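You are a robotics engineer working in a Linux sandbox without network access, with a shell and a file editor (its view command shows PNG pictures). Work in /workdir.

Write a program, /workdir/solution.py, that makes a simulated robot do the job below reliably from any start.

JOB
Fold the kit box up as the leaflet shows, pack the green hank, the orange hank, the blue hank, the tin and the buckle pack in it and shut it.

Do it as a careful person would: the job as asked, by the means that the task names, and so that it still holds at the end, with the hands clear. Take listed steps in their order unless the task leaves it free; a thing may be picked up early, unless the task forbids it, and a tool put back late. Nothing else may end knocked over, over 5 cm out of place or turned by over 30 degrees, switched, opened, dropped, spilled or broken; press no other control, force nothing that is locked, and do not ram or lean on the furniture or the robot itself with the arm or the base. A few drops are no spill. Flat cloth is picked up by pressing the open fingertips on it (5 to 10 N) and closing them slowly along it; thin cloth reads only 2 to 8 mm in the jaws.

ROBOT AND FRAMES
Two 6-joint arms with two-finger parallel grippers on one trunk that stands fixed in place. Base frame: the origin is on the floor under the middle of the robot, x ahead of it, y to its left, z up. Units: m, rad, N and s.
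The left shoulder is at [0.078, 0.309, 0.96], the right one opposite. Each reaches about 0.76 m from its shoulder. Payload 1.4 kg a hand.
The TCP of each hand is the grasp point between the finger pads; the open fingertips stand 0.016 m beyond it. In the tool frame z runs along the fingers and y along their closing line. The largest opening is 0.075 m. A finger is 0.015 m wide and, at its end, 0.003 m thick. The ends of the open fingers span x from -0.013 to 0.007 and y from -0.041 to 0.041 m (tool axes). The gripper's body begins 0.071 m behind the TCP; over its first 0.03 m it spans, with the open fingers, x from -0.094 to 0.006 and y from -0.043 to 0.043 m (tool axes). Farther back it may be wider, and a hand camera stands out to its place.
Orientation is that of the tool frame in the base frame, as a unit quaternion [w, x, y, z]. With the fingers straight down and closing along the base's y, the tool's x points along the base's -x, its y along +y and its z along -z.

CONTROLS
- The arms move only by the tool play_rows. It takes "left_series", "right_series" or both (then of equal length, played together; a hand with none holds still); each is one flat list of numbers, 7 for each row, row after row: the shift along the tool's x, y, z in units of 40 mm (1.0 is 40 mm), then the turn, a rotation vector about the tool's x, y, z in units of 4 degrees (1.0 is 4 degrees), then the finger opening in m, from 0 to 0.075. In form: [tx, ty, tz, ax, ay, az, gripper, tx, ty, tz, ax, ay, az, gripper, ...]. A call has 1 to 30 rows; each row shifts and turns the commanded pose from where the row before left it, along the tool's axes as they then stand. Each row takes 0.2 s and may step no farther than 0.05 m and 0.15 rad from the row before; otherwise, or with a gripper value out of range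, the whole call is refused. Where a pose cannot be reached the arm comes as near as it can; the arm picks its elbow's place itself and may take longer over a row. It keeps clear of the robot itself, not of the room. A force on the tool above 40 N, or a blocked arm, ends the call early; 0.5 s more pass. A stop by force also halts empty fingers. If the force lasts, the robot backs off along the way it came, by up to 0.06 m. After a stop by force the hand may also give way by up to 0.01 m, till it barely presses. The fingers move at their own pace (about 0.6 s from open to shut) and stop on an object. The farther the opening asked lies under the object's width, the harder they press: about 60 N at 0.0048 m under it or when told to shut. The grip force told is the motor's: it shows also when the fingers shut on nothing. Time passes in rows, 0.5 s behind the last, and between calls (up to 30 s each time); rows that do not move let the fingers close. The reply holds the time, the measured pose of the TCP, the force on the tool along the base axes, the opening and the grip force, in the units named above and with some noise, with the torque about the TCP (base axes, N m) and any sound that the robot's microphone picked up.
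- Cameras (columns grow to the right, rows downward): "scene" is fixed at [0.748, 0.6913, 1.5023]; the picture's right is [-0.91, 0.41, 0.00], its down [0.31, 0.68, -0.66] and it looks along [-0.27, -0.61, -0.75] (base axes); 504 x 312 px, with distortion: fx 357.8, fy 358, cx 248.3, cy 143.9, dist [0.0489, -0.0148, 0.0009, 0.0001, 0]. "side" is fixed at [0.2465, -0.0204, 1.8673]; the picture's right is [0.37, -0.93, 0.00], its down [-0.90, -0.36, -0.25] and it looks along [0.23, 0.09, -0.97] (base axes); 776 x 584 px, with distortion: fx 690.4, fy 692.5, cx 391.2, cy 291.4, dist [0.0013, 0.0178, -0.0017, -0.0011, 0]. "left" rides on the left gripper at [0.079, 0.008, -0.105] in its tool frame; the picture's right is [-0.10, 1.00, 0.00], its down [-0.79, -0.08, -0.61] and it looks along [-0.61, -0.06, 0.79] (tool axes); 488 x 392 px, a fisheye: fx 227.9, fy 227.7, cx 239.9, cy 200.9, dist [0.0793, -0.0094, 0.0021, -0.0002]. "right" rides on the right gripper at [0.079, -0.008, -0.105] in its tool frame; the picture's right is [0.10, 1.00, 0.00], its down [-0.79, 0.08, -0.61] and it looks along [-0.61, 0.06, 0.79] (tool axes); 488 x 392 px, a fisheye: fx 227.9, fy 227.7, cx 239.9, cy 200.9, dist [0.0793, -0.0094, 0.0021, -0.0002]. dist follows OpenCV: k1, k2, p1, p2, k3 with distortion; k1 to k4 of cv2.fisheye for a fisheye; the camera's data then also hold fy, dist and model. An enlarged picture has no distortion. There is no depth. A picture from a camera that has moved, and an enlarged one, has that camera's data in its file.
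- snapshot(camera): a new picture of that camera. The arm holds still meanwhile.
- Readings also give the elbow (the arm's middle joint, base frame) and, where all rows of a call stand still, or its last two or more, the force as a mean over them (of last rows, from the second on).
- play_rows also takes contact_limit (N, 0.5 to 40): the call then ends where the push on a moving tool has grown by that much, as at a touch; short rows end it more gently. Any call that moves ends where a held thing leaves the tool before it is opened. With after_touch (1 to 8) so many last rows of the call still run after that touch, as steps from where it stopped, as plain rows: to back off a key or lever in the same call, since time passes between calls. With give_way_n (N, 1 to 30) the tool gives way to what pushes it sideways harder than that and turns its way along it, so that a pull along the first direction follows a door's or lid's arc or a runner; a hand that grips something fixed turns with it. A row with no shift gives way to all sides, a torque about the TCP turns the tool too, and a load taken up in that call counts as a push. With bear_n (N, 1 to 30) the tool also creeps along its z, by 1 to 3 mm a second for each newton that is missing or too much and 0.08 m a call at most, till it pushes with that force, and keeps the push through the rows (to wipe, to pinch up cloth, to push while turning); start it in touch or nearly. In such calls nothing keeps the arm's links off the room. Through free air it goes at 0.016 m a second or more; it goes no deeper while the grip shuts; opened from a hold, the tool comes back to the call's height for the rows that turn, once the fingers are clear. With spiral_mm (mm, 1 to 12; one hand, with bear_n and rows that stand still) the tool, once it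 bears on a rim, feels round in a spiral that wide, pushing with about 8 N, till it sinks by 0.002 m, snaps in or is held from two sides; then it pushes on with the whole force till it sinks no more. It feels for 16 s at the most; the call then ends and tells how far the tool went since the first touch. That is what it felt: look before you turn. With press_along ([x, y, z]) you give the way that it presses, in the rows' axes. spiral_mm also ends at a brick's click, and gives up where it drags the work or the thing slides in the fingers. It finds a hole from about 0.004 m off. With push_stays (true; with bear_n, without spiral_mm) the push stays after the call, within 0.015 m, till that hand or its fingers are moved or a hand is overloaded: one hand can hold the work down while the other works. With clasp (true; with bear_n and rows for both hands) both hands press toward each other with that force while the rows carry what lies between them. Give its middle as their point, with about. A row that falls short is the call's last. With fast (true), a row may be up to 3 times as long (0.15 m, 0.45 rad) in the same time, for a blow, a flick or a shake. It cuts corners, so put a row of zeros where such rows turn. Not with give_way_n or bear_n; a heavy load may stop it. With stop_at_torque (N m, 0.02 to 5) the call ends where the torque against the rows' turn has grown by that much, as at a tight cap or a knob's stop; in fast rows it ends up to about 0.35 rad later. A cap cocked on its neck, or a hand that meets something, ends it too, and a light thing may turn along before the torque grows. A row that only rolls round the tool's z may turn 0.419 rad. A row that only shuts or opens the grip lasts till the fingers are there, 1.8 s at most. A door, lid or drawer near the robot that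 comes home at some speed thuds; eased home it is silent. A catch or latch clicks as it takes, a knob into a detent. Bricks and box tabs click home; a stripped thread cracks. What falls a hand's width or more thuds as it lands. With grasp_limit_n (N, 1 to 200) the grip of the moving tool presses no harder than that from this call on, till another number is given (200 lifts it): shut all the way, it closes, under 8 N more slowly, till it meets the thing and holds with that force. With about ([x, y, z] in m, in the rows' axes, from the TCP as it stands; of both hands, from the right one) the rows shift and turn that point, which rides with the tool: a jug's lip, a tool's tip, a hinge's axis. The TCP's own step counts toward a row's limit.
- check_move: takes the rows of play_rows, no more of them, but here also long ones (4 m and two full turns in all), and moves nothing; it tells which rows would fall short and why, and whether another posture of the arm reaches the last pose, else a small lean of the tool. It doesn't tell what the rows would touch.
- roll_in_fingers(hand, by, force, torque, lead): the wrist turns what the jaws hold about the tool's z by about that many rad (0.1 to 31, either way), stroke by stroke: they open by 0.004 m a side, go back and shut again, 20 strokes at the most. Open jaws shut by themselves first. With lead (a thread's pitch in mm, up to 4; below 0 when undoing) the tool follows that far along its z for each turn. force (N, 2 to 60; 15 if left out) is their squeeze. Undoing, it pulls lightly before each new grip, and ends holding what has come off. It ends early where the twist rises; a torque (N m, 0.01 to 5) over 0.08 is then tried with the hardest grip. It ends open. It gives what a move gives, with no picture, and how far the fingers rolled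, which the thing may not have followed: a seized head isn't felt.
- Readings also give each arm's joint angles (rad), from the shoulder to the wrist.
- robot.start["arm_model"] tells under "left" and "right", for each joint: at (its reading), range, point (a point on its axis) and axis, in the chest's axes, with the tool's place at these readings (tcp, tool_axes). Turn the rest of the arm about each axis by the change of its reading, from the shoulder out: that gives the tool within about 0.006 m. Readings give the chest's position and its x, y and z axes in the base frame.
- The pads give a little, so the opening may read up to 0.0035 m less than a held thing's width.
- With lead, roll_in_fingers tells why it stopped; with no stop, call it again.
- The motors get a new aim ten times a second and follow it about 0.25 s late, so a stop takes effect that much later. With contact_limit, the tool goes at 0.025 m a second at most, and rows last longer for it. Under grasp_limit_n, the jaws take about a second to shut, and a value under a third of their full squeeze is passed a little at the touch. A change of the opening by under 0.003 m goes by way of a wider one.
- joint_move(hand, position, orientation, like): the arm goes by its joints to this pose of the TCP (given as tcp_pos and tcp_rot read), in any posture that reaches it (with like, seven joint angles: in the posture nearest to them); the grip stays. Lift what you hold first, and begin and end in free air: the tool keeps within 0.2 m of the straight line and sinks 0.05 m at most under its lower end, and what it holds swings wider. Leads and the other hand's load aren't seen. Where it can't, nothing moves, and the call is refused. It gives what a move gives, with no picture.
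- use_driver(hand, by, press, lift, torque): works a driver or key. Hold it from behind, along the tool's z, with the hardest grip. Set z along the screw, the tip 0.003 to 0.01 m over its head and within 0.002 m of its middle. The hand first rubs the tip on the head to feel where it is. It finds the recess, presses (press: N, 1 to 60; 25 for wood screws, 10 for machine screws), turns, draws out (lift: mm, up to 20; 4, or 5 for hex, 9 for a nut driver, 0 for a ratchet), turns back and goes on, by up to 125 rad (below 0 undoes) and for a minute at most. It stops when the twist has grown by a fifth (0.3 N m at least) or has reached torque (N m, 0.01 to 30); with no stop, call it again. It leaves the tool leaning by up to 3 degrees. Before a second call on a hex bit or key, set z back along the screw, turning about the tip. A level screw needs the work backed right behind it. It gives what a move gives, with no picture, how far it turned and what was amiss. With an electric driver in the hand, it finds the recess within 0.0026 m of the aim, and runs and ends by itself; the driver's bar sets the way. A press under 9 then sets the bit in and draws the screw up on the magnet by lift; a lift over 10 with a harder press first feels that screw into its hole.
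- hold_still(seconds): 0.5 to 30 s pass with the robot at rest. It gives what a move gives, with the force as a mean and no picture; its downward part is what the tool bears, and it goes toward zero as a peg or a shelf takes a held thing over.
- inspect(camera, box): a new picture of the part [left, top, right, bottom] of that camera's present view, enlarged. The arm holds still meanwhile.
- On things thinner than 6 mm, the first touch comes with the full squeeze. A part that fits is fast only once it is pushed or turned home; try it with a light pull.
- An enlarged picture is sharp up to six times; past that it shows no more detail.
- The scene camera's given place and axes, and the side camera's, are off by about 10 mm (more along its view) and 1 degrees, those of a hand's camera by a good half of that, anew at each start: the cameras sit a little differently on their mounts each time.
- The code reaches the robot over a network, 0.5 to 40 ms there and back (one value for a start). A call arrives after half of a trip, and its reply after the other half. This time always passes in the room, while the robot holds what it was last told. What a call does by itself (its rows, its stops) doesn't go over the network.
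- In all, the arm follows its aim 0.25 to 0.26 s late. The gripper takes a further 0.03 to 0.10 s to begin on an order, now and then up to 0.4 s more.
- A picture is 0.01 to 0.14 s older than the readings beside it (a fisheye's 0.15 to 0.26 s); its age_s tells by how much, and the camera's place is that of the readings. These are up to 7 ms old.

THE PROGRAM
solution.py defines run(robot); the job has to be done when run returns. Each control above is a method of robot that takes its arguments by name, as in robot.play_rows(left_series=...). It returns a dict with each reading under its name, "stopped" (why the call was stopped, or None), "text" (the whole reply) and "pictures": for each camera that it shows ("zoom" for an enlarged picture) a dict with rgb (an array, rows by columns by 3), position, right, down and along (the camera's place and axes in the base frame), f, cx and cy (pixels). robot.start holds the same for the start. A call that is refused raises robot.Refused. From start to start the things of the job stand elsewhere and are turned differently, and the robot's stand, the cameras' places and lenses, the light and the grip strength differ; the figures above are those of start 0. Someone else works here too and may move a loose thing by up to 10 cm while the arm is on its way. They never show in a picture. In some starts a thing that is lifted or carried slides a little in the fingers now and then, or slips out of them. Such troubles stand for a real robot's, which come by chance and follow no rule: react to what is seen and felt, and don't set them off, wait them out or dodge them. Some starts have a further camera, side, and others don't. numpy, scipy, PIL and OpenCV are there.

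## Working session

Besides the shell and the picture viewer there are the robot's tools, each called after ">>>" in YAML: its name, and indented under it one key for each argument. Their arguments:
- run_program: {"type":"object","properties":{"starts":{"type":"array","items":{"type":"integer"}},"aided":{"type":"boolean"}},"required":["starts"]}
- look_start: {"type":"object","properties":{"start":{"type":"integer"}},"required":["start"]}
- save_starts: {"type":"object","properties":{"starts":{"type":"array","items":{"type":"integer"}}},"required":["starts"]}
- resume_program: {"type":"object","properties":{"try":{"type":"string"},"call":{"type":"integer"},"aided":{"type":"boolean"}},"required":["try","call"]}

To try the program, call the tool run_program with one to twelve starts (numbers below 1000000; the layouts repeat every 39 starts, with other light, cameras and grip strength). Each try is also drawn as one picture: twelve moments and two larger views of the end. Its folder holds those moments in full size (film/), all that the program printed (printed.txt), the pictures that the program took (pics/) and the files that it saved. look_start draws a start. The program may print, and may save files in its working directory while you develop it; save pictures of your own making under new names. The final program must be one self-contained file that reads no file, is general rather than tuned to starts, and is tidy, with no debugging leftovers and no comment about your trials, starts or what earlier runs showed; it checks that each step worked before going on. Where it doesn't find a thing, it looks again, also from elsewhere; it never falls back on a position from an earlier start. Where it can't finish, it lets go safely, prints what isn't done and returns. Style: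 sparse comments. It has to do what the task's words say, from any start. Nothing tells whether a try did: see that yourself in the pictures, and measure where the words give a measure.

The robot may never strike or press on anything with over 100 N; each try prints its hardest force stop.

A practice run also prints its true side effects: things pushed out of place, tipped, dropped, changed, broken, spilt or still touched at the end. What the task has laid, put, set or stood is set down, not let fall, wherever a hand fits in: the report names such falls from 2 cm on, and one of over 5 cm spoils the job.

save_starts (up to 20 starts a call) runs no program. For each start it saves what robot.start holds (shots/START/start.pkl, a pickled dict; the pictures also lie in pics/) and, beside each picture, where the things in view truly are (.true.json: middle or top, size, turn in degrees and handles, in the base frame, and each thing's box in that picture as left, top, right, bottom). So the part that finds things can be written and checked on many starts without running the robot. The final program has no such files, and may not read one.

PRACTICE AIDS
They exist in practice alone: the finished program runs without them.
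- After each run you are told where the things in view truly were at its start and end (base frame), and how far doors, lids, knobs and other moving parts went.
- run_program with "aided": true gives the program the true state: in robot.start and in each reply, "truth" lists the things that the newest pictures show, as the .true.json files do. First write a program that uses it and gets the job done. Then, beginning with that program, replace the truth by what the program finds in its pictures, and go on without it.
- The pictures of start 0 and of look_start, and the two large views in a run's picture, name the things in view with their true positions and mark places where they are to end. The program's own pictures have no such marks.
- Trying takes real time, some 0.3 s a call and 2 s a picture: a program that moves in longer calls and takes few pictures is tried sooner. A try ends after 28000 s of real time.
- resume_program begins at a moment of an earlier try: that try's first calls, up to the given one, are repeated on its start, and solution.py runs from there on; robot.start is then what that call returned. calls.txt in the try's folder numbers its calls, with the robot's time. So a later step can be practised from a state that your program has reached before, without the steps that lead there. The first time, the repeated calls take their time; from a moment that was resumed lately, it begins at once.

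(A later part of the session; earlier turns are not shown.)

View /workdir/my/s1128.png

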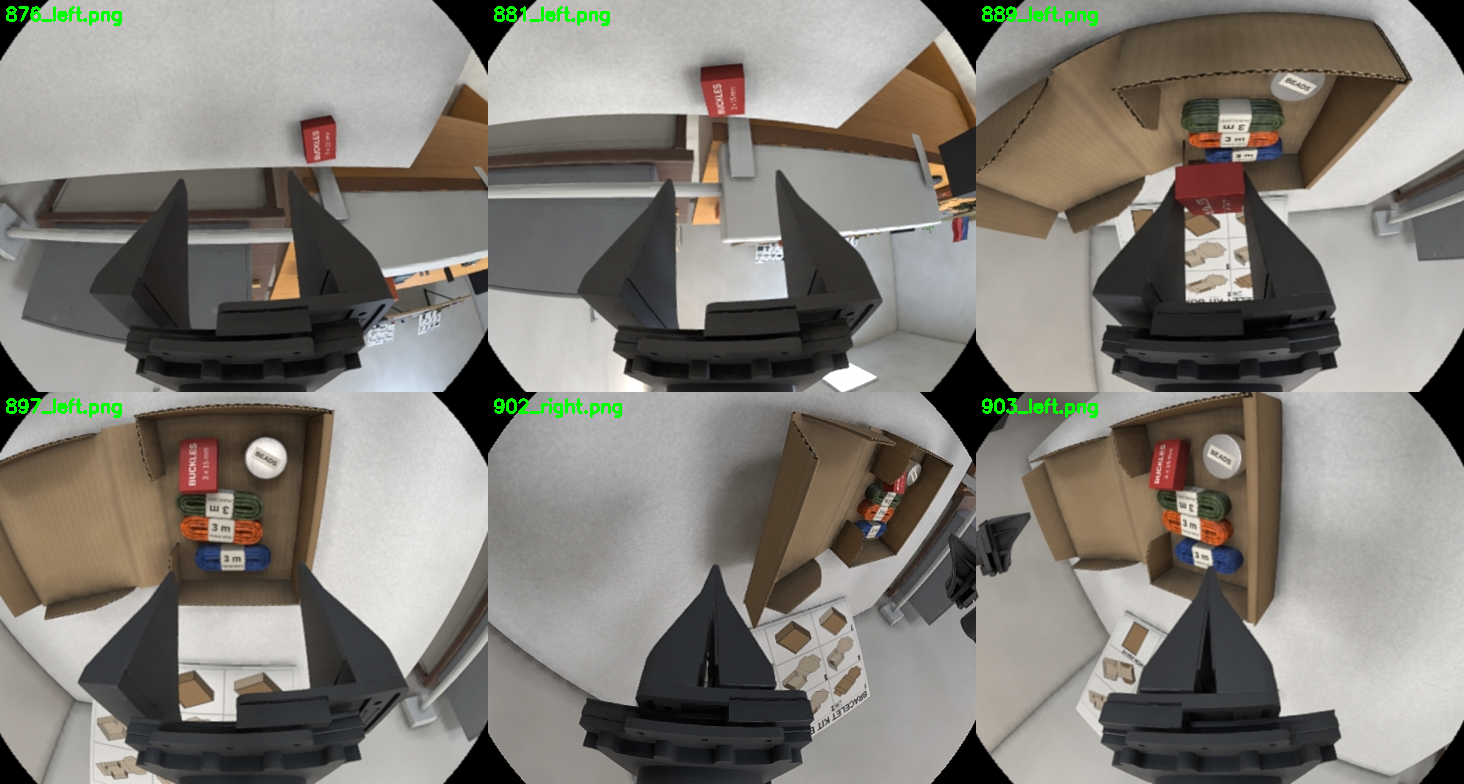

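>>> run_program:
  starts: [1131,1132,1133,1134,1135,1136,1137,1138,1139,1140,1141,1142]

```text
start 1131: the program ran to its end; ended at 753 s after 558 calls; force stops 0; side effects: none; picture: runs/112_start1131/film.png
truly, at the start (base frame, m): kit box middle [0.477, -0.028, 0.741], turned 5.0 degrees; green hank middle [0.458, -0.31, 0.75], turned 135.0 degrees; kit box inside top [0.477, -0.026, 0.743], turned 5.0 degrees; orange hank middle [0.44, -0.417, 0.75], turned 129.0 degrees; blue hank middle [0.595, 0.379, 0.75], turned 136.0 degrees; tin middle [0.575, -0.369, 0.749], turned -84.0 degrees; buckle pack middle [0.365, 0.397, 0.749], turned -157.0 degrees; kit box left lid wing middle [0.342, 0.176, 0.741], turned to 0.0 degrees (shut 90.0, open 0.0); kit box left back ear middle [0.34, 0.068, 0.741], turned to 0.0 degrees (shut 90.0, open 0.0); kit box lid middle [0.459, 0.182, 0.741], turned to 0.0 degrees (shut 90.0, open 0.0); kit box back wall middle [0.468, 0.08, 0.741], turned to -0.0 degrees (shut 90.0, open 0.0); kit box left side middle [0.349, -0.039, 0.741], turned to 0.0 degrees (shut 90.0, open 0.0); kit box left front ear middle [0.359, -0.146, 0.741], turned to -0.0 degrees (shut 90.0, open 0.0); kit box lid flap middle [0.451, 0.281, 0.741], turned to 0.0 degrees (shut 90.0, open 0.0); kit box inner wall middle [0.492, -0.195, 0.741], turned to -0.0 degrees (shut 90.0, open 0.0); kit box wall top middle [0.489, -0.166, 0.741], turned to -0.0 degrees (shut 90.0, open 0.0)
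truly, at the end (base frame, m): kit box middle [0.399, -0.048, 0.741], turned 0.0 degrees; green hank middle [0.328, -0.044, 0.753], turned -87.0 degrees; kit box inside top [0.399, -0.046, 0.743], turned 0.0 degrees; orange hank middle [0.367, -0.038, 0.753], turned -87.0 degrees; blue hank middle [0.399, -0.046, 0.753], turned 88.0 degrees; tin middle [0.451, -0.075, 0.752], turned 7.0 degrees; buckle pack middle [0.449, -0.019, 0.752], turned 90.0 degrees; kit box wall top middle [0.399, -0.126, 0.795], turned to 87.7 degrees (shut 90.0, open 0.0); kit box left front ear middle [0.326, -0.126, 0.768], turned to 89.6 degrees (shut 90.0, open 0.0); cord end fuser plug middle [0.38, 0.553, 0.83], turned 180.0 degrees; kit box front wall middle [0.399, -0.129, 0.768], turned to 89.5 degrees (shut 90.0, open 0.0); kit box inner wall middle [0.399, -0.122, 0.769], turned to 91.5 degrees (shut 90.0, open 0.0); kit box lid flap middle [0.399, -0.118, 0.766], turned to 85.1 degrees (shut 90.0, open 0.0); kit box right front ear middle [0.47, -0.126, 0.767], turned to 89.6 degrees (shut 90.0, open 0.0); kit box lid middle [0.399, -0.04, 0.791], turned to 94.7 degrees (shut 90.0, open 0.0); kit box left side middle [0.297, -0.047, 0.768], turned to 89.7 degrees (shut 90.0, open 0.0)
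truly, parts that move: kit box left lid wing turns from 90 (shut) to 0 (open) degrees: 0 at the start, 0 to 172 on the way, 90.4 at the end; kit box left back ear turns from 90 (shut) to 0 (open) degrees: 0 at the start, -70.8 to 172 on the way, 89.6 at the end; kit box lid turns from 90 (shut) to 0 (open) degrees: 0 at the start, -6 to 94.7 on the way, 94.7 at the end; kit box back wall turns from 90 (shut) to 0 (open) degrees: -0 at the start, -2.1 to 90.6 on the way, 87.8 at the end; kit box left side turns from 90 (shut) to 0 (open) degrees: 0 at the start, 0 to 158.7 on the way, 89.7 at the end; kit box left front ear turns from 90 (shut) to 0 (open) degrees: -0 at the start, -70.9 to 172 on the way, 89.6 at the end; kit box lid flap turns from 90 (shut) to 0 (open) degrees: 0 at the start, 0 to 117.6 on the way, 85.1 at the end; kit box inner wall turns from 90 (shut) to 0 (open) degrees: -0 at the start, -0 to 122.7 on the way, 91.5 at the end
The box is folded, packed and shut.

start 1132: the program ran to its end; ended at 736 s after 539 calls; force stops 1, the hardest at 40 N; side effects: none; picture: runs/112_start1132/film.png
truly, at the start (base frame, m): kit box middle [0.514, 0.044, 0.741], turned 19.0 degrees; green hank middle [0.577, -0.301, 0.75], turned -21.0 degrees; kit box inside top [0.514, 0.045, 0.743], turned 19.0 degrees; orange hank middle [0.432, -0.267, 0.75], turned 51.0 degrees; blue hank middle [0.351, 0.372, 0.75], turned -178.0 degrees; tin middle [0.638, -0.233, 0.749], turned -93.0 degrees; buckle pack middle [0.565, 0.406, 0.749], turned -170.0 degrees; kit box left front ear middle [0.429, -0.1, 0.741], turned to -0.0 degrees (shut 90.0, open 0.0); kit box left side middle [0.393, 0.001, 0.741], turned to 0.0 degrees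 (shut 90.0, open 0.0); kit box left lid wing middle [0.332, 0.207, 0.741], turned to 0.0 degrees (shut 90.0, open 0.0); kit box left back ear middle [0.358, 0.103, 0.741], turned to 0.0 degrees (shut 90.0, open 0.0); kit box lid middle [0.444, 0.243, 0.741], turned to 0.0 degrees (shut 90.0, open 0.0); kit box back wall middle [0.478, 0.146, 0.741], turned to -0.0 degrees (shut 90.0, open 0.0); kit box front wall middle [0.55, -0.058, 0.741], turned to -0.0 degrees (shut 90.0, open 0.0); kit box wall top middle [0.56, -0.087, 0.741], turned to -0.0 degrees (shut 90.0, open 0.0); kit box inner wall middle [0.57, -0.114, 0.741], turned to -0.0 degrees (shut 90.0, open 0.0)
truly, at the end (base frame, m): kit box middle [0.411, -0.063, 0.741], turned 3.0 degrees; green hank middle [0.34, -0.066, 0.753], turned 95.0 degrees; kit box inside top [0.411, -0.061, 0.743], turned 3.0 degrees; orange hank middle [0.375, -0.059, 0.753], turned 98.0 degrees; blue hank middle [0.414, -0.055, 0.753], turned 91.0 degrees; tin middle [0.466, -0.091, 0.752], turned 0.0 degrees; buckle pack middle [0.459, -0.024, 0.752], turned 93.0 degrees; kit box wall top middle [0.416, -0.141, 0.795], turned to 86.8 degrees (shut 90.0, open 0.0); kit box left front ear middle [0.344, -0.145, 0.768], turned to 89.6 degrees (shut 90.0, open 0.0); kit box front wall middle [0.416, -0.144, 0.768], turned to 89.5 degrees (shut 90.0, open 0.0); kit box inner wall middle [0.416, -0.137, 0.769], turned to 92.4 degrees (shut 90.0, open 0.0); kit box lid flap middle [0.415, -0.133, 0.766], turned to 85.1 degrees (shut 90.0, open 0.0); kit box right front ear middle [0.488, -0.137, 0.768], turned to 89.6 degrees (shut 90.0, open 0.0); kit box left side middle [0.31, -0.069, 0.768], turned to 89.7 degrees (shut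 90.0, open 0.0); kit box left lid wing middle [0.314, -0.064, 0.771], turned to 90.8 degrees (shut 90.0, open 0.0); kit box lid middle [0.411, -0.056, 0.791], turned to 94.7 degrees (shut 90.0, open 0.0)
truly, parts that move: kit box left front ear turns from 90 (shut) to 0 (open) degrees: -0 at the start, -41.1 to 172 on the way, 89.6 at the end; kit box left side turns from 90 (shut) to 0 (open) degrees: 0 at the start, 0 to 150.2 on the way, 89.7 at the end; kit box left lid wing turns from 90 (shut) to 0 (open) degrees: 0 at the start, 0 to 172 on the way, 90.8 at the end; kit box left back ear turns from 90 (shut) to 0 (open) degrees: 0 at the start, -41.1 to 172 on the way, 89.6 at the end; kit box lid turns from 90 (shut) to 0 (open) degrees: 0 at the start, -8.2 to 94.7 on the way, 94.7 at the end; kit box back wall turns from 90 (shut) to 0 (open) degrees: -0 at the start, -1.7 to 90.6 on the way, 87.8 at the end; kit box front wall turns from 90 (shut) to 0 (open) degrees: -0 at the start, -1.9 to 90.6 on the way, 89.5 at the end; kit box wall top turns from 90 (shut) to 0 (open) degrees: -0 at the start, -0 to 89.1 on the way, 86.8 at the end
The box is folded, packed and shut.

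start 1133: the program ran to its end; ended at 709 s after 536 calls; force stops 1, the hardest at 40 N; side effects: none; picture: runs/112_start1133/film.png
truly, at the start (base frame, m): kit box middle [0.495, -0.026, 0.741], turned -14.0 degrees; green hank middle [0.427, -0.333, 0.75], turned 19.0 degrees; kit box inside top [0.495, -0.024, 0.743], turned -14.0 degrees; orange hank middle [0.522, -0.46, 0.75], turned -41.0 degrees; blue hank middle [0.376, 0.381, 0.75], turned -94.0 degrees; tin middle [0.422, -0.49, 0.749], turned 75.0 degrees; buckle pack middle [0.451, 0.366, 0.749], turned 130.0 degrees; cord end fuser plug middle [0.38, 0.553, 0.83], turned 180.0 degrees; kit box left front ear middle [0.344, -0.099, 0.741], turned to -0.0 degrees (shut 90.0, open 0.0); kit box inner wall middle [0.454, -0.188, 0.741], turned to -0.0 degrees (shut 90.0, open 0.0); kit box wall top middle [0.461, -0.16, 0.741], turned to -0.0 degrees (shut 90.0, open 0.0); kit box front wall middle [0.468, -0.131, 0.741], turned to -0.0 degrees (shut 90.0, open 0.0); cord end fuser cord middle [0.379, 0.641, 0.76]; kit box left side middle [0.37, 0.006, 0.741], turned to 0.0 degrees (shut 90.0, open 0.0); charging pad plug middle [0.1, 0.553, 0.83], turned 180.0 degrees; kit box right front ear middle [0.593, -0.161, 0.741], turned to -0.0 degrees (shut 90.0, open 0.0)
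truly, at the end (base frame, m): kit box middle [0.42, -0.066, 0.741], turned 6.0 degrees; green hank middle [0.348, -0.067, 0.753], turned 89.0 degrees; kit box inside top [0.42, -0.064, 0.743], turned 6.0 degrees; orange hank middle [0.388, -0.073, 0.753], turned 99.0 degrees; blue hank middle [0.42, -0.055, 0.753], turned 95.0 degrees; tin middle [0.473, -0.087, 0.752], turned -100.0 degrees; buckle pack middle [0.466, -0.029, 0.752], turned 96.0 degrees; kit box left front ear middle [0.356, -0.151, 0.768], turned to 89.6 degrees (shut 90.0, open 0.0); kit box wall top middle [0.428, -0.144, 0.795], turned to 86.7 degrees (shut 90.0, open 0.0); kit box front wall middle [0.428, -0.147, 0.768], turned to 89.5 degrees (shut 90.0, open 0.0); cord end fuser plug middle [0.38, 0.553, 0.83], turned 180.0 degrees; kit box inner wall middle [0.427, -0.14, 0.769], turned to 92.5 degrees (shut 90.0, open 0.0); kit box lid flap middle [0.427, -0.135, 0.766], turned to 85.1 degrees (shut 90.0, open 0.0); kit box left side middle [0.319, -0.076, 0.768], turned to 89.7 degrees (shut 90.0, open 0.0); kit box left lid wing middle [0.323, -0.071, 0.771], turned to 91.1 degrees (shut 90.0, open 0.0); kit box right front ear middle [0.499, -0.136, 0.768], turned to 89.6 degrees (shut 90.0, open 0.0)
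truly, parts that move: kit box left front ear turns from 90 (shut) to 0 (open) degrees: -0 at the start, -36.5 to 172 on the way, 89.6 at the end; kit box inner wall turns from 90 (shut) to 0 (open) degrees: -0 at the start, -0 to 123.7 on the way, 92.5 at the end; kit box wall top turns from 90 (shut) to 0 (open) degrees: -0 at the start, -0 to 87.9 on the way, 86.7 at the end; kit box front wall turns from 90 (shut) to 0 (open) degrees: -0 at the start, -2.2 to 90.7 on the way, 89.5 at the end; kit box left side turns from 90 (shut) to 0 (open) degrees: 0 at the start, 0 to 150.6 on the way, 89.7 at the end; kit box right front ear turns from 90 (shut) to 0 (open) degrees: -0 at the start, -73.7 to 172 on the way, 89.6 at the end; kit box left lid wing turns from 90 (shut) to 0 (open) degrees: 0 at the start, 0 to 172 on the way, 91.1 at the end; kit box left back ear turns from 90 (shut) to 0 (open) degrees: 0 at the start, -36.9 to 172 on the way, 89.7 at the end
The box is folded, packed and shut.

start 1134: the program ran to its end; ended at 742 s after 538 calls; force stops 0; side effects: none; picture: runs/112_start1134/film.png
truly, at the start (base frame, m): kit box middle [0.449, -0.044, 0.741], turned 2.0 degrees; green hank middle [0.389, -0.373, 0.75], turned -62.0 degrees; kit box inside top [0.449, -0.043, 0.743], turned 2.0 degrees; orange hank middle [0.493, -0.458, 0.75], turned 155.0 degrees; blue hank middle [0.475, 0.364, 0.75], turned -125.0 degrees; tin middle [0.596, -0.356, 0.749], turned 77.0 degrees; buckle pack middle [0.634, 0.275, 0.749], turned -3.0 degrees; kit box left front ear middle [0.324, -0.156, 0.741], turned to -0.0 degrees (shut 90.0, open 0.0); cord end fuser plug middle [0.38, 0.553, 0.83], turned 180.0 degrees;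 kit box wall top middle [0.453, -0.182, 0.741], turned to -0.0 degrees (shut 90.0, open 0.0); kit box inner wall middle [0.454, -0.212, 0.741], turned to -0.0 degrees (shut 90.0, open 0.0); kit box front wall middle [0.452, -0.152, 0.741], turned to -0.0 degrees (shut 90.0, open 0.0); kit box left side middle [0.321, -0.048, 0.741], turned to 0.0 degrees (shut 90.0, open 0.0); charging pad plug middle [0.1, 0.553, 0.83], turned 180.0 degrees; kit box right front ear middle [0.58, -0.148, 0.741], turned to -0.0 degrees (shut 90.0, open 0.0); kit box lid flap middle [0.44, 0.265, 0.741], turned to 0.0 degrees (shut 90.0, open 0.0)
truly, at the end (base frame, m): kit box middle [0.407, -0.069, 0.741], turned 1.0 degrees; green hank middle [0.336, -0.066, 0.753], turned 89.0 degrees; kit box inside top [0.407, -0.068, 0.743], turned 1.0 degrees; orange hank middle [0.378, -0.061, 0.753], turned -88.0 degrees; blue hank middle [0.41, -0.064, 0.753], turned 84.0 degrees; tin middle [0.462, -0.088, 0.752], turned 168.0 degrees; buckle pack middle [0.461, -0.04, 0.752], turned -89.0 degrees; kit box wall top middle [0.409, -0.148, 0.795], turned to 87.1 degrees (shut 90.0, open 0.0); kit box left front ear middle [0.337, -0.149, 0.768], turned to 89.6 degrees (shut 90.0, open 0.0); kit box front wall middle [0.409, -0.151, 0.768], turned to 89.5 degrees (shut 90.0, open 0.0); kit box inner wall middle [0.409, -0.144, 0.769], turned to 92.1 degrees (shut 90.0, open 0.0); cord end fuser plug middle [0.38, 0.553, 0.83], turned 180.0 degrees; kit box lid flap middle [0.409, -0.139, 0.766], turned to 85.1 degrees (shut 90.0, open 0.0); kit box right front ear middle [0.481, -0.146, 0.768], turned to 89.6 degrees (shut 90.0, open 0.0); kit box left side middle [0.306, -0.071, 0.768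], turned to 89.7 degrees (shut 90.0, open 0.0); kit box left lid wing middle [0.31, -0.066, 0.771], turned to 90.4 degrees (shut 90.0, open 0.0)
truly, parts that move: kit box left front ear turns from 90 (shut) to 0 (open) degrees: -0 at the start, -72.9 to 172 on the way, 89.6 at the end; kit box wall top turns from 90 (shut) to 0 (open) degrees: -0 at the start, -0 to 88.2 on the way, 87.1 at the end; kit box inner wall turns from 90 (shut) to 0 (open) degrees: -0 at the start, -0 to 122.5 on the way, 92.1 at the end; kit box front wall turns from 90 (shut) to 0 (open) degrees: -0 at the start, -2.7 to 90.7 on the way, 89.5 at the end; kit box left side turns from 90 (shut) to 0 (open) degrees: 0 at the start, 0 to 159.3 on the way, 89.7 at the end; kit box right front ear turns from 90 (shut) to 0 (open) degrees: -0 at the start, -69.8 to 172 on the way, 89.6 at the end; kit box lid flap turns from 90 (shut) to 0 (open) degrees: 0 at the start, 0 to 117.6 on the way, 85.1 at the end; kit box left lid wing turns from 90 (shut) to 0 (open) degrees: 0 at the start, 0 to 172 on the way, 90.4 at the end
The box is folded, packed and shut.

start 1135: the program ran to its end; ended at 988 s after 742 calls; force stops 1, the hardest at 40 N; side effects: none; picture: runs/112_start1135/film.png
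truly, at the start (base frame, m): kit box middle [0.457, 0.024, 0.741], turned 27.0 degrees; green hank middle [0.484, -0.23, 0.75], turned -146.0 degrees; kit box inside top [0.456, 0.026, 0.743], turned 27.0 degrees; orange hank middle [0.434, -0.341, 0.75], turned -73.0 degrees; blue hank middle [0.586, 0.444, 0.75], turned 99.0 degrees; tin middle [0.521, -0.387, 0.749], turned -58.0 degrees; buckle pack middle [0.694, 0.391, 0.749], turned 149.0 degrees; cord end fuser plug middle [0.38, 0.653, 0.83], turned 180.0 degrees; kit box left front ear middle [0.392, -0.13, 0.741], turned to -0.0 degrees (shut 90.0, open 0.0); kit box left side middle [0.343, -0.034, 0.741], turned to 0.0 degrees (shut 90.0, open 0.0); kit box left back ear middle [0.294, 0.061, 0.741], turned to 0.0 degrees (shut 90.0, open 0.0); charging pad plug middle [0.1, 0.653, 0.83], turned 180.0 degrees; cord end fuser cord middle [0.379, 0.741, 0.76]; kit box front wall middle [0.506, -0.072, 0.741], turned to -0.0 degrees (shut 90.0, open 0.0); kit box wall top middle [0.52, -0.099, 0.741], turned to -0.0 degrees (shut 90.0, open 0.0); kit box lid flap middle [0.315, 0.3, 0.741], turned to 0.0 degrees (shut 90.0, open 0.0)
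truly, at the end (base frame, m): kit box middle [0.41, -0.008, 0.741], turned 2.0 degrees; green hank middle [0.341, -0.005, 0.753], turned -92.0 degrees; kit box inside top [0.41, -0.006, 0.743], turned 2.0 degrees; orange hank middle [0.38, -0.009, 0.753], turned 94.0 degrees; blue hank middle [0.417, 0.002, 0.753], turned -93.0 degrees; tin middle [0.464, -0.026, 0.752], turned 124.0 degrees; buckle pack middle [0.475, 0.027, 0.752], turned 178.0 degrees; kit box wall top middle [0.414, -0.087, 0.795], turned to 85.8 degrees (shut 90.0, open 0.0); kit box left front ear middle [0.341, -0.089, 0.768], turned to 89.6 degrees (shut 90.0, open 0.0); kit box front wall middle [0.414, -0.09, 0.768], turned to 89.5 degrees (shut 90.0, open 0.0); kit box inner wall middle [0.413, -0.083, 0.769], turned to 93.4 degrees (shut 90.0, open 0.0); kit box lid flap middle [0.413, -0.078, 0.772], turned to 87.7 degrees (shut 90.0, open 0.0); kit box left back ear middle [0.335, 0.066, 0.768], turned to 91.9 degrees (shut 90.0, open 0.0); kit box back wall middle [0.407, 0.074, 0.768], turned to 87.9 degrees (shut 90.0, open 0.0); kit box right front ear middle [0.486, -0.083, 0.768], turned to 89.6 degrees (shut 90.0, open 0.0); kit box right back ear middle [0.479, 0.072, 0.768], turned to 92.1 degrees (shut 90.0, open 0.0)
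truly, parts that move: kit box left front ear turns from 90 (shut) to 0 (open) degrees: -0 at the start, -73.1 to 100.5 on the way, 89.6 at the end; kit box left side turns from 90 (shut) to 0 (open) degrees: 0 at the start, 0 to 159.3 on the way, 89 at the end; kit box left back ear turns from 90 (shut) to 0 (open) degrees: 0 at the start, -73.1 to 172 on the way, 91.9 at the end; kit box front wall turns from 90 (shut) to 0 (open) degrees: -0 at the start, -1.9 to 91.8 on the way, 89.5 at the end; kit box wall top turns from 90 (shut) to 0 (open) degrees: -0 at the start, -0 to 87.7 on the way, 85.8 at the end; kit box lid flap turns from 90 (shut) to 0 (open) degrees: 0 at the start, 0 to 122.2 on the way, 87.7 at the end; kit box lid turns from 90 (shut) to 0 (open) degrees: -0 at the start, -6.6 to 92.1 on the way, 92.1 at the end; kit box right lid wing turns from 90 (shut) to 0 (open) degrees: 0 at the start, 0 to 172 on the way, 93.8 at the end
The box is folded, packed and shut.

start 1136: the program ran to its end; ended at 790 s after 566 calls; force stops 0; side effects: none; picture: runs/112_start1136/film.png
truly, at the start (base frame, m): kit box middle [0.456, -0.006, 0.741], turned 32.0 degrees; green hank middle [0.445, -0.262, 0.75], turned 174.0 degrees; kit box inside top [0.455, -0.005, 0.743], turned 32.0 degrees; orange hank middle [0.683, -0.222, 0.75], turned -101.0 degrees; blue hank middle [0.503, 0.492, 0.75], turned 86.0 degrees; tin middle [0.555, -0.308, 0.749], turned -31.0 degrees; buckle pack middle [0.393, 0.402, 0.749], turned 126.0 degrees; cord end fuser plug middle [0.38, 0.653, 0.83], turned 180.0 degrees; kit box left side middle [0.348, -0.075, 0.741], turned to 0.0 degrees (shut 90.0, open 0.0); kit box left back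 ear middle [0.291, 0.016, 0.741], turned to 0.0 degrees (shut 90.0, open 0.0); kit box left front ear middle [0.406, -0.166, 0.741], turned to -0.0 degrees (shut 90.0, open 0.0); charging pad plug middle [0.1, 0.653, 0.83], turned 180.0 degrees; cord end fuser cord middle [0.379, 0.741, 0.76]; kit box back wall middle [0.398, 0.085, 0.741], turned to -0.0 degrees (shut 90.0, open 0.0); kit box front wall middle [0.514, -0.098, 0.741], turned to -0.0 degrees (shut 90.0, open 0.0); kit box wall top middle [0.53, -0.123, 0.741], turned to -0.0 degrees (shut 90.0, open 0.0)
truly, at the end (base frame, m): kit box middle [0.402, -0.072, 0.741], turned 2.0 degrees; green hank middle [0.336, -0.069, 0.753], turned -87.0 degrees; kit box inside top [0.402, -0.071, 0.743], turned 2.0 degrees; orange hank middle [0.372, -0.072, 0.753], turned -83.0 degrees; blue hank middle [0.401, -0.067, 0.753], turned -81.0 degrees; tin middle [0.455, -0.091, 0.752], turned 93.0 degrees; buckle pack middle [0.451, -0.041, 0.752], turned 91.0 degrees; kit box wall top middle [0.404, -0.151, 0.795], turned to 88.1 degrees (shut 90.0, open 0.0); kit box left front ear middle [0.332, -0.153, 0.768], turned to 89.6 degrees (shut 90.0, open 0.0); kit box front wall middle [0.404, -0.154, 0.768], turned to 89.5 degrees (shut 90.0, open 0.0); kit box inner wall middle [0.404, -0.147, 0.769], turned to 91.1 degrees (shut 90.0, open 0.0); kit box lid flap middle [0.404, -0.142, 0.766], turned to 85.1 degrees (shut 90.0, open 0.0); kit box right front ear middle [0.477, -0.149, 0.768], turned to 89.6 degrees (shut 90.0, open 0.0); kit box left side middle [0.301, -0.075, 0.768], turned to 89.7 degrees (shut 90.0, open 0.0); kit box lid middle [0.402, -0.065, 0.791], turned to 94.7 degrees (shut 90.0,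 open 0.0); kit box left lid wing middle [0.305, -0.07, 0.771], turned to 89.7 degrees (shut 90.0, open 0.0)
truly, parts that move: kit box left side turns from 90 (shut) to 0 (open) degrees: 0 at the start, 0 to 162 on the way, 89.7 at the end; kit box left back ear turns from 90 (shut) to 0 (open) degrees: 0 at the start, -77 to 172 on the way, 89.6 at the end; kit box left front ear turns from 90 (shut) to 0 (open) degrees: -0 at the start, -76.7 to 172 on the way, 89.6 at the end; kit box back wall turns from 90 (shut) to 0 (open) degrees: -0 at the start, -0.4 to 90.6 on the way, 87.8 at the end; kit box front wall turns from 90 (shut) to 0 (open) degrees: -0 at the start, -2.1 to 90.6 on the way, 89.5 at the end; kit box wall top turns from 90 (shut) to 0 (open) degrees: -0 at the start, -0 to 89.5 on the way, 88.1 at the end; kit box lid flap turns from 90 (shut) to 0 (open) degrees: 0 at the start, 0 to 120.1 on the way, 85.1 at the end; kit box right lid wing turns from 90 (shut) to 0 (open) degrees: 0 at the start, 0 to 172 on the way, 95.1 at the end
The box is folded, packed and shut.

start 1137: the program ran to its end; ended at 890 s after 707 calls; force stops 1, the hardest at 40 N; side effects: none; picture: runs/112_start1137/film.png
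truly, at the start (base frame, m): kit box middle [0.299, 0.002, 0.741], turned 163.0 degrees; green hank middle [0.329, -0.424, 0.75], turned -4.0 degrees; kit box inside top [0.299, 0.0, 0.743], turned 163.0 degrees; orange hank middle [0.521, -0.23, 0.75], turned 163.0 degrees; blue hank middle [0.322, 0.381, 0.75], turned 47.0 degrees; tin middle [0.344, -0.364, 0.749], turned -163.0 degrees; buckle pack middle [0.428, 0.278, 0.749], turned 98.0 degrees; kit box front wall middle [0.33, 0.105, 0.741], turned to -0.0 degrees (shut 90.0, open 0.0); kit box wall top middle [0.339, 0.134, 0.741], turned to -0.0 degrees (shut 90.0, open 0.0); kit box inner wall middle [0.347, 0.162, 0.741], turned to -0.0 degrees (shut 90.0, open 0.0); kit box left back ear middle [0.391, -0.138, 0.741], turned to 0.0 degrees (shut 90.0, open 0.0); kit box left lid wing middle [0.35, -0.238, 0.741], turned to 0.0 degrees (shut 90.0, open 0.0); kit box back wall middle [0.268, -0.102, 0.741], turned to -0.0 degrees (shut 90.0, open 0.0); kit box lid middle [0.238, -0.201, 0.741], turned to -0.0 degrees (shut 90.0, open 0.0); kit box right front ear middle [0.208, 0.141, 0.741], turned to -0.0 degrees (shut 90.0, open 0.0); kit box left front ear middle [0.453, 0.068, 0.741], turned to -0.0 degrees (shut 90.0, open 0.0)
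truly, at the end (base frame, m): kit box middle [0.391, 0.062, 0.741], turned 175.0 degrees; green hank middle [0.382, 0.062, 0.753], turned 83.0 degrees; kit box inside top [0.391, 0.06, 0.743], turned 175.0 degrees; orange hank middle [0.409, 0.056, 0.753], turned -97.0 degrees; blue hank middle [0.448, 0.055, 0.753], turned -95.0 degrees; tin middle [0.338, 0.107, 0.752], turned -50.0 degrees; buckle pack middle [0.333, 0.036, 0.752], turned 85.0 degrees; kit box wall top middle [0.399, 0.14, 0.795], turned to 82.8 degrees (shut 90.0, open 0.0); kit box right front ear middle [0.327, 0.147, 0.768], turned to 89.6 degrees (shut 90.0, open 0.0); kit box front wall middle [0.399, 0.144, 0.768], turned to 89.5 degrees (shut 90.0, open 0.0); kit box inner wall middle [0.398, 0.136, 0.769], turned to 96.4 degrees (shut 90.0, open 0.0); kit box lid flap middle [0.398, 0.132, 0.766], turned to 85.1 degrees (shut 90.0, open 0.0); cord end fuser plug middle [0.23, 0.553, 0.83], turned 180.0 degrees; kit box left front ear middle [0.47, 0.133, 0.768], turned to 89.6 degrees (shut 90.0, open 0.0); kit box right side middle [0.29, 0.072, 0.768], turned to 89.7 degrees (shut 90.0, open 0.0); kit box right lid wing middle [0.295, 0.066, 0.771], turned to 92.6 degrees (shut 90.0, open 0.0)
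truly, parts that move: kit box front wall turns from 90 (shut) to 0 (open) degrees: -0 at the start, -1.7 to 90.6 on the way, 89.5 at the end; kit box wall top turns from 90 (shut) to 0 (open) degrees: -0 at the start, -0 to 88.4 on the way, 82.8 at the end; kit box inner wall turns from 90 (shut) to 0 (open) degrees: -0 at the start, -0.1 to 123.8 on the way, 96.4 at the end; kit box left back ear turns from 90 (shut) to 0 (open) degrees: 0 at the start, -75.5 to 172 on the way, 89.5 at the end; kit box left lid wing turns from 90 (shut) to 0 (open) degrees: 0 at the start, 0 to 172 on the way, 93.6 at the end; kit box back wall turns from 90 (shut) to 0 (open) degrees: -0 at the start, -0.8 to 90.6 on the way, 87.8 at the end; kit box lid turns from 90 (shut) to 0 (open) degrees: -0 at the start, -7.3 to 94.7 on the way, 94.7 at the end; kit box right front ear turns from 90 (shut) to 0 (open) degrees: -0 at the start, -18.8 to 172 on the way, 89.6 at the end
The box is folded, packed and shut.

start 1138: the program ran to its end; ended at 774 s after 562 calls; force stops 1, the hardest at 40 N; side effects: none; picture: runs/112_start1138/film.png
truly, at the start (base frame, m): kit box middle [0.377, 0.021, 0.741], turned 31.0 degrees; green hank middle [0.282, -0.215, 0.75], turned 153.0 degrees; kit box inside top [0.376, 0.022, 0.743], turned 31.0 degrees; orange hank middle [0.366, -0.306, 0.75], turned 142.0 degrees; blue hank middle [0.316, 0.486, 0.75], turned -99.0 degrees; tin middle [0.502, -0.319, 0.749], turned -153.0 degrees; buckle pack middle [0.547, 0.383, 0.749], turned 81.0 degrees; kit box left front ear middle [0.323, -0.138, 0.741], turned to -0.0 degrees (shut 90.0, open 0.0); kit box right lid wing middle [0.366, 0.265, 0.741], turned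 to 0.0 degrees (shut 90.0, open 0.0); kit box left side middle [0.268, -0.046, 0.741], turned to 0.0 degrees (shut 90.0, open 0.0); kit box back wall middle [0.321, 0.113, 0.741], turned to -0.0 degrees (shut 90.0, open 0.0); kit box right back ear middle [0.431, 0.179, 0.741], turned to 0.0 degrees (shut 90.0, open 0.0); kit box lid middle [0.268, 0.201, 0.741], turned to -0.0 degrees (shut 90.0, open 0.0); kit box front wall middle [0.433, -0.072, 0.741], turned to -0.0 degrees (shut 90.0, open 0.0); kit box wall top middle [0.449, -0.097, 0.741], turned to -0.0 degrees (shut 90.0, open 0.0); kit box inner wall middle [0.464, -0.123, 0.741], turned to -0.0 degrees (shut 90.0, open 0.0)
truly, at the end (base frame, m): kit box middle [0.422, -0.04, 0.741], turned 3.0 degrees; green hank middle [0.352, -0.041, 0.753], turned -86.0 degrees; kit box inside top [0.422, -0.038, 0.743], turned 3.0 degrees; orange hank middle [0.389, -0.04, 0.753], turned -85.0 degrees; blue hank middle [0.422, -0.031, 0.753], turned 86.0 degrees; tin middle [0.475, -0.056, 0.752], turned -90.0 degrees; buckle pack middle [0.472, -0.002, 0.752], turned -88.0 degrees; kit box left front ear middle [0.354, -0.122, 0.768], turned to 89.6 degrees (shut 90.0, open 0.0); kit box wall top middle [0.426, -0.118, 0.795], turned to 85.9 degrees (shut 90.0, open 0.0); kit box front wall middle [0.426, -0.121, 0.768], turned to 89.5 degrees (shut 90.0, open 0.0); kit box inner wall middle [0.426, -0.114, 0.769], turned to 93.3 degrees (shut 90.0, open 0.0); kit box lid flap middle [0.426, -0.11, 0.766], turned to 85.1 degrees (shut 90.0, open 0.0); kit box right front ear middle [0.499, -0.114, 0.768], turned to 89.6 degrees (shut 90.0, open 0.0); kit box left side middle [0.321, -0.045, 0.768], turned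 to 89.7 degrees (shut 90.0, open 0.0); kit box left lid wing middle [0.326, -0.04, 0.771], turned to 90.8 degrees (shut 90.0, open 0.0); kit box left back ear middle [0.346, 0.035, 0.768], turned to 89.7 degrees (shut 90.0, open 0.0)
truly, parts that move: kit box left front ear turns from 90 (shut) to 0 (open) degrees: -0 at the start, -32.3 to 172 on the way, 89.6 at the end; kit box right lid wing turns from 90 (shut) to 0 (open) degrees: 0 at the start, 0 to 172 on the way, 94 at the end; kit box left side turns from 90 (shut) to 0 (open) degrees: 0 at the start, 0 to 148 on the way, 89.7 at the end; kit box back wall turns from 90 (shut) to 0 (open) degrees: -0 at the start, -1.3 to 90.6 on the way, 87.8 at the end; kit box right back ear turns from 90 (shut) to 0 (open) degrees: 0 at the start, -26.3 to 172 on the way, 89.7 at the end; kit box lid turns from 90 (shut) to 0 (open) degrees: -0 at the start, -7.7 to 94.7 on the way, 94.7 at the end; kit box front wall turns from 90 (shut) to 0 (open) degrees: -0 at the start, -2.1 to 90.7 on the way, 89.5 at the end; kit box wall top turns from 90 (shut) to 0 (open) degrees: -0 at the start, -0 to 87.3 on the way, 85.9 at the end
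The box is folded, packed and shut.

start 1139: the program ran to its end; ended at 936 s after 692 calls; force stops 0; side effects: none; picture: runs/112_start1139/film.png
truly, at the start (base frame, m): kit box middle [0.455, -0.059, 0.741], turned 10.0 degrees; green hank middle [0.45, -0.335, 0.75], turned 113.0 degrees; kit box inside top [0.455, -0.057, 0.743], turned 10.0 degrees; orange hank middle [0.349, -0.325, 0.75], turned -106.0 degrees; blue hank middle [0.462, 0.349, 0.75], turned 146.0 degrees; tin middle [0.576, -0.291, 0.749], turned -71.0 degrees; buckle pack middle [0.337, 0.418, 0.749], turned 157.0 degrees; kit box left front ear middle [0.347, -0.186, 0.741], turned to -0.0 degrees (shut 90.0, open 0.0); kit box left side middle [0.329, -0.08, 0.741], turned to 0.0 degrees (shut 90.0, open 0.0); kit box wall top middle [0.479, -0.195, 0.741], turned to -0.0 degrees (shut 90.0, open 0.0); kit box front wall middle [0.473, -0.165, 0.741], turned to -0.0 degrees (shut 90.0, open 0.0); kit box inner wall middle [0.483, -0.224, 0.741], turned to -0.0 degrees (shut 90.0, open 0.0); cord end fuser plug middle [0.33, 0.653, 0.83], turned 180.0 degrees; kit box left back ear middle [0.311, 0.026, 0.741], turned to 0.0 degrees (shut 90.0, open 0.0); kit box lid flap middle [0.403, 0.247, 0.741], turned to 0.0 degrees (shut 90.0, open 0.0); kit box right front ear middle [0.599, -0.143, 0.741], turned to -0.0 degrees (shut 90.0, open 0.0)
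truly, at the end (base frame, m): kit box middle [0.418, -0.075, 0.741], turned 1.0 degrees; green hank middle [0.354, -0.078, 0.753], turned -90.0 degrees; kit box inside top [0.418, -0.073, 0.743], turned 1.0 degrees; orange hank middle [0.386, -0.066, 0.753], turned -91.0 degrees; blue hank middle [0.416, -0.066, 0.753], turned 86.0 degrees; tin middle [0.474, -0.105, 0.752], turned 20.0 degrees; buckle pack middle [0.469, -0.041, 0.752], turned 91.0 degrees; kit box wall top middle [0.419, -0.153, 0.795], turned to 85.3 degrees (shut 90.0, open 0.0); kit box left front ear middle [0.347, -0.154, 0.768], turned to 89.6 degrees (shut 90.0, open 0.0); kit box front wall middle [0.419, -0.157, 0.768], turned to 89.5 degrees (shut 90.0, open 0.0); kit box inner wall middle [0.419, -0.15, 0.769], turned to 93.9 degrees (shut 90.0, open 0.0); kit box right front ear middle [0.492, -0.153, 0.768], turned to 89.6 degrees (shut 90.0, open 0.0); kit box left side middle [0.317, -0.076, 0.768], turned to 90.7 degrees (shut 90.0, open 0.0); kit box lid flap middle [0.417, -0.009, 0.948], turned to 23.7 degrees (shut 90.0, open 0.0); kit box lid middle [0.417, 0.022, 0.857], turned to 53.7 degrees (shut 90.0, open 0.0); kit box left lid wing middle [0.32, 0.001, 0.855], turned to 90.5 degrees (shut 90.0, open 0.0)
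truly, parts that move: kit box left front ear turns from 90 (shut) to 0 (open) degrees: -0 at the start, -69.2 to 172 on the way, 89.6 at the end; kit box left side turns from 90 (shut) to 0 (open) degrees: 0 at the start, 0 to 158.3 on the way, 90.7 at the end; kit box wall top turns from 90 (shut) to 0 (open) degrees: -0 at the start, -0 to 87.6 on the way, 85.3 at the end; kit box front wall turns from 90 (shut) to 0 (open) degrees: -0 at the start, -2.1 to 90.7 on the way, 89.5 at the end; kit box inner wall turns from 90 (shut) to 0 (open) degrees: -0 at the start, -0 to 123.2 on the way, 93.9 at the end; kit box left back ear turns from 90 (shut) to 0 (open) degrees: 0 at the start, -69.2 to 172 on the way, 90 at the end; kit box lid flap turns from 90 (shut) to 0 (open) degrees: 0 at the start, 0 to 32.3 on the way, 23.7 at the end; kit box right front ear turns from 90 (shut) to 0 (open) degrees: -0 at the start, -39 to 172 on the way, 89.6 at the end
Not done: shut the lid (could not shut the lid).

start 1140: the program ran to its end; ended at 718 s after 528 calls; force stops 1, the hardest at 40 N; side effects: none; picture: runs/112_start1140/film.png
truly, at the start (base frame, m): kit box middle [0.47, -0.099, 0.741], turned -16.0 degrees; green hank middle [0.543, -0.424, 0.75], turned 61.0 degrees; kit box inside top [0.471, -0.098, 0.743], turned -16.0 degrees; orange hank middle [0.391, -0.457, 0.75], turned 7.0 degrees; blue hank middle [0.444, 0.323, 0.75], turned 86.0 degrees; tin middle [0.627, -0.296, 0.749], turned -49.0 degrees; buckle pack middle [0.378, 0.235, 0.749], turned 14.0 degrees; kit box inner wall middle [0.423, -0.26, 0.741], turned to -0.0 degrees (shut 90.0, open 0.0); kit box left back ear middle [0.378, 0.04, 0.741],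 turned to 0.0 degrees (shut 90.0, open 0.0); kit box wall top middle [0.432, -0.232, 0.741], turned to -0.0 degrees (shut 90.0, open 0.0); kit box front wall middle [0.44, -0.203, 0.741], turned to -0.0 degrees (shut 90.0, open 0.0); kit box left lid wing middle [0.418, 0.14, 0.741], turned to 0.0 degrees (shut 90.0, open 0.0); kit box left front ear middle [0.317, -0.167, 0.741], turned to -0.0 degrees (shut 90.0, open 0.0); kit box left side middle [0.347, -0.063, 0.741], turned to 0.0 degrees (shut 90.0, open 0.0); kit box back wall middle [0.501, 0.005, 0.741], turned to -0.0 degrees (shut 90.0, open 0.0); kit box right front ear middle [0.563, -0.239, 0.741], turned to -0.0 degrees (shut 90.0, open 0.0)
truly, at the end (base frame, m): kit box middle [0.406, -0.114, 0.741], turned 0.0 degrees; green hank middle [0.336, -0.11, 0.753], turned 91.0 degrees; kit box inside top [0.406, -0.112, 0.743], turned 0.0 degrees; orange hank middle [0.38, -0.107, 0.757], turned 89.0 degrees; blue hank middle [0.404, -0.099, 0.753], turned -91.0 degrees; tin middle [0.458, -0.143, 0.752], turned 42.0 degrees; buckle pack middle [0.456, -0.086, 0.752], turned -89.0 degrees; kit box wall top middle [0.406, -0.192, 0.795], turned to 87.0 degrees (shut 90.0, open 0.0); kit box left front ear middle [0.333, -0.192, 0.768], turned to 89.6 degrees (shut 90.0, open 0.0); kit box front wall middle [0.406, -0.196, 0.768], turned to 89.5 degrees (shut 90.0, open 0.0); kit box inner wall middle [0.406, -0.188, 0.769], turned to 92.2 degrees (shut 90.0, open 0.0); kit box lid flap middle [0.406, -0.184, 0.766], turned to 85.1 degrees (shut 90.0, open 0.0); kit box right front ear middle [0.478, -0.192, 0.768], turned to 89.6 degrees (shut 90.0, open 0.0); cord end fuser plug middle [0.38, 0.553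, 0.83], turned 180.0 degrees; kit box lid middle [0.406, -0.107, 0.791], turned to 94.7 degrees (shut 90.0, open 0.0); kit box left side middle [0.304, -0.114, 0.768], turned to 89.7 degrees (shut 90.0, open 0.0)
truly, parts that move: kit box inner wall turns from 90 (shut) to 0 (open) degrees: -0 at the start, -0 to 124.4 on the way, 92.2 at the end; kit box left back ear turns from 90 (shut) to 0 (open) degrees: 0 at the start, -46.9 to 172 on the way, 89.8 at the end; kit box wall top turns from 90 (shut) to 0 (open) degrees: -0 at the start, -0 to 88.3 on the way, 87 at the end; kit box front wall turns from 90 (shut) to 0 (open) degrees: -0 at the start, -2 to 90.9 on the way, 89.5 at the end; kit box left lid wing turns from 90 (shut) to 0 (open) degrees: 0 at the start, 0 to 172 on the way, 90.7 at the end; kit box left front ear turns from 90 (shut) to 0 (open) degrees: -0 at the start, -46.6 to 172.1 on the way, 89.6 at the end; kit box left side turns from 90 (shut) to 0 (open) degrees: 0 at the start, 0 to 153.4 on the way, 89.7 at the end; kit box back wall turns from 90 (shut) to 0 (open) degrees: -0 at the start, -0.2 to 90.6 on the way, 87.8 at the end
The box is folded, packed and shut.

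start 1141: the program ran to its end; ended at 814 s after 596 calls; force stops 0; side effects: none; picture: runs/112_start1141/film.png
truly, at the start (base frame, m): kit box middle [0.41, -0.068, 0.741], turned 4.0 degrees; green hank middle [0.61, -0.254, 0.75], turned 169.0 degrees; kit box inside top [0.41, -0.066, 0.743], turned 4.0 degrees; orange hank middle [0.394, -0.451, 0.75], turned 175.0 degrees; blue hank middle [0.473, 0.386, 0.75], turned 14.0 degrees; tin middle [0.353, -0.39, 0.749], turned 160.0 degrees; buckle pack middle [0.289, 0.377, 0.749], turned -29.0 degrees; cord end fuser plug middle [0.28, 0.553, 0.83], turned 180.0 degrees; kit box left front ear middle [0.29, -0.185, 0.741], turned to -0.0 degrees (shut 90.0, open 0.0); kit box inner wall middle [0.422, -0.235, 0.741], turned to -0.0 degrees (shut 90.0, open 0.0); kit box wall top middle [0.42, -0.206, 0.741], turned to -0.0 degrees (shut 90.0, open 0.0); kit box front wall middle [0.418, -0.176, 0.741], turned to -0.0 degrees (shut 90.0, open 0.0); top right parts cabinet drawer middle [0.495, 0.665, 0.904], slid to 0.0 (shut 0.0, open 0.125); kit box left side middle [0.282, -0.078, 0.741], turned to 0.0 degrees (shut 90.0, open 0.0); middle right parts cabinet drawer middle [0.495, 0.665, 0.84], slid to 0.0 (shut 0.0, open 0.125); cord end fuser cord middle [0.279, 0.641, 0.76]
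truly, at the end (base frame, m): kit box middle [0.403, -0.068, 0.741], turned -2.0 degrees; green hank middle [0.335, -0.068, 0.753], turned -92.0 degrees; kit box inside top [0.403, -0.066, 0.743], turned -2.0 degrees; orange hank middle [0.372, -0.062, 0.753], turned -90.0 degrees; blue hank middle [0.402, -0.062, 0.753], turned -93.0 degrees; tin middle [0.455, -0.091, 0.752], turned -113.0 degrees; buckle pack middle [0.454, -0.029, 0.752], turned 69.0 degrees; kit box wall top middle [0.401, -0.146, 0.795], turned to 86.1 degrees (shut 90.0, open 0.0); kit box left front ear middle [0.328, -0.144, 0.768], turned to 89.6 degrees (shut 90.0, open 0.0); kit box front wall middle [0.4, -0.15, 0.768], turned to 89.5 degrees (shut 90.0, open 0.0); kit box inner wall middle [0.401, -0.143, 0.769], turned to 93.1 degrees (shut 90.0, open 0.0); cord end fuser plug middle [0.28, 0.553, 0.83], turned 180.0 degrees; kit box lid flap middle [0.401, -0.138, 0.766], turned to 85.1 degrees (shut 90.0, open 0.0); kit box right front ear middle [0.473, -0.148, 0.768], turned to 89.6 degrees (shut 90.0, open 0.0); kit box lid middle [0.403, -0.061, 0.791], turned to 94.7 degrees (shut 90.0, open 0.0); kit box left side middle [0.301, -0.065, 0.768], turned to 89.7 degrees (shut 90.0, open 0.0)
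truly, parts that move: kit box left front ear turns from 90 (shut) to 0 (open) degrees: -0 at the start, -75.8 to 172 on the way, 89.6 at the end; kit box inner wall turns from 90 (shut) to 0 (open) degrees: -0 at the start, -0 to 122.9 on the way, 93.1 at the end; kit box wall top turns from 90 (shut) to 0 (open) degrees: -0 at the start, -0 to 87.7 on the way, 86.1 at the end; kit box front wall turns from 90 (shut) to 0 (open) degrees: -0 at the start, -2.2 to 90.6 on the way, 89.5 at the end; top right parts cabinet drawer slides from 0 (shut) to 125 (open) mm: 0 at the start, 0 to 0 on the way, 0 at the end; kit box left side turns from 90 (shut) to 0 (open) degrees: 0 at the start, 0 to 161.7 on the way, 89.7 at the end; middle right parts cabinet drawer slides from 0 (shut) to 125 (open) mm: 0 at the start, 0 to 0 on the way, 0 at the end; kit box lid flap turns from 90 (shut) to 0 (open) degrees: 0 at the start, 0 to 116 on the way, 85.1 at the end
The box is folded, packed and shut.

start 1142: the program ran to its end; ended at 763 s after 564 calls; force stops 3, the hardest at 40 N; side effects: none; picture: runs/112_start1142/film.png
truly, at the start (base frame, m): kit box middle [0.423, 0.011, 0.741], turned -23.0 degrees; green hank middle [0.299, -0.314, 0.75], turned 92.0 degrees; kit box inside top [0.424, 0.013, 0.743], turned -23.0 degrees; orange hank middle [0.384, -0.265, 0.75], turned -150.0 degrees; blue hank middle [0.351, 0.385, 0.75], turned 11.0 degrees; tin middle [0.526, -0.322, 0.749], turned 110.0 degrees; buckle pack middle [0.628, 0.419, 0.749], turned 51.0 degrees; kit box left back ear middle [0.348, 0.161, 0.741], turned to 0.0 degrees (shut 90.0, open 0.0); kit box left lid wing middle [0.4, 0.255, 0.741], turned to 0.0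 degrees (shut 90.0, open 0.0); kit box back wall middle [0.466, 0.111, 0.741], turned to -0.0 degrees (shut 90.0, open 0.0); kit box left side middle [0.306, 0.062, 0.741], turned to 0.0 degrees (shut 90.0, open 0.0); kit box inner wall middle [0.357, -0.142, 0.741], turned to -0.0 degrees (shut 90.0, open 0.0); kit box wall top middle [0.369, -0.115, 0.741], turned to -0.0 degrees (shut 90.0, open 0.0); kit box front wall middle [0.38, -0.088, 0.741], turned to -0.0 degrees (shut 90.0, open 0.0); kit box lid middle [0.507, 0.205, 0.741], turned to 0.0 degrees (shut 90.0, open 0.0); kit box left front ear middle [0.263, -0.037, 0.741], turned to -0.0 degrees (shut 90.0, open 0.0)
truly, at the end (base frame, m): kit box middle [0.404, -0.049, 0.741], turned 3.0 degrees; green hank middle [0.335, -0.052, 0.753], turned -86.0 degrees; kit box inside top [0.404, -0.047, 0.743], turned 3.0 degrees; orange hank middle [0.366, -0.048, 0.753], turned -84.0 degrees; blue hank middle [0.4, -0.039, 0.753], turned -95.0 degrees; tin middle [0.459, -0.076, 0.752], turned 112.0 degrees; buckle pack middle [0.451, -0.014, 0.752], turned -89.0 degrees; kit box wall top middle [0.407, -0.127, 0.795], turned to 87.3 degrees (shut 90.0, open 0.0); kit box left front ear middle [0.335, -0.13, 0.768], turned to 89.6 degrees (shut 90.0, open 0.0); kit box front wall middle [0.407, -0.131, 0.768], turned to 89.5 degrees (shut 90.0, open 0.0); kit box inner wall middle [0.407, -0.123, 0.769], turned to 92.0 degrees (shut 90.0, open 0.0); kit box lid flap middle [0.407, -0.119, 0.766], turned to 85.1 degrees (shut 90.0, open 0.0); kit box right front ear middle [0.479, -0.124, 0.768], turned to 89.6 degrees (shut 90.0, open 0.0); cord end fuser plug middle [0.33, 0.603, 0.83], turned 180.0 degrees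; kit box left side middle [0.302, -0.053, 0.768], turned to 89.7 degrees (shut 90.0, open 0.0); kit box left lid wing middle [0.307, -0.049, 0.771], turned to 90.3 degrees (shut 90.0, open 0.0)
truly, parts that move: kit box left back ear turns from 90 (shut) to 0 (open) degrees: 0 at the start, -22.7 to 172 on the way, 89.7 at the end; kit box left lid wing turns from 90 (shut) to 0 (open) degrees: 0 at the start, 0 to 167.4 on the way, 90.3 at the end; kit box back wall turns from 90 (shut) to 0 (open) degrees: -0 at the start, -0.2 to 90.6 on the way, 87.8 at the end; kit box left side turns from 90 (shut) to 0 (open) degrees: 0 at the start, 0 to 146.1 on the way, 89.7 at the end; kit box inner wall turns from 90 (shut) to 0 (open) degrees: -0 at the start, -0 to 122.5 on the way, 92 at the end; kit box wall top turns from 90 (shut) to 0 (open) degrees: -0 at the start, -0 to 88.5 on the way, 87.3 at the end; kit box front wall turns from 90 (shut) to 0 (open) degrees: -0 at the start, -1.9 to 90.5 on the way, 89.5 at the end; kit box lid turns from 90 (shut) to 0 (open) degrees: 0 at the start, -9.9 to 94.7 on the way, 94.7 at the end
The box is folded, packed and shut.
```

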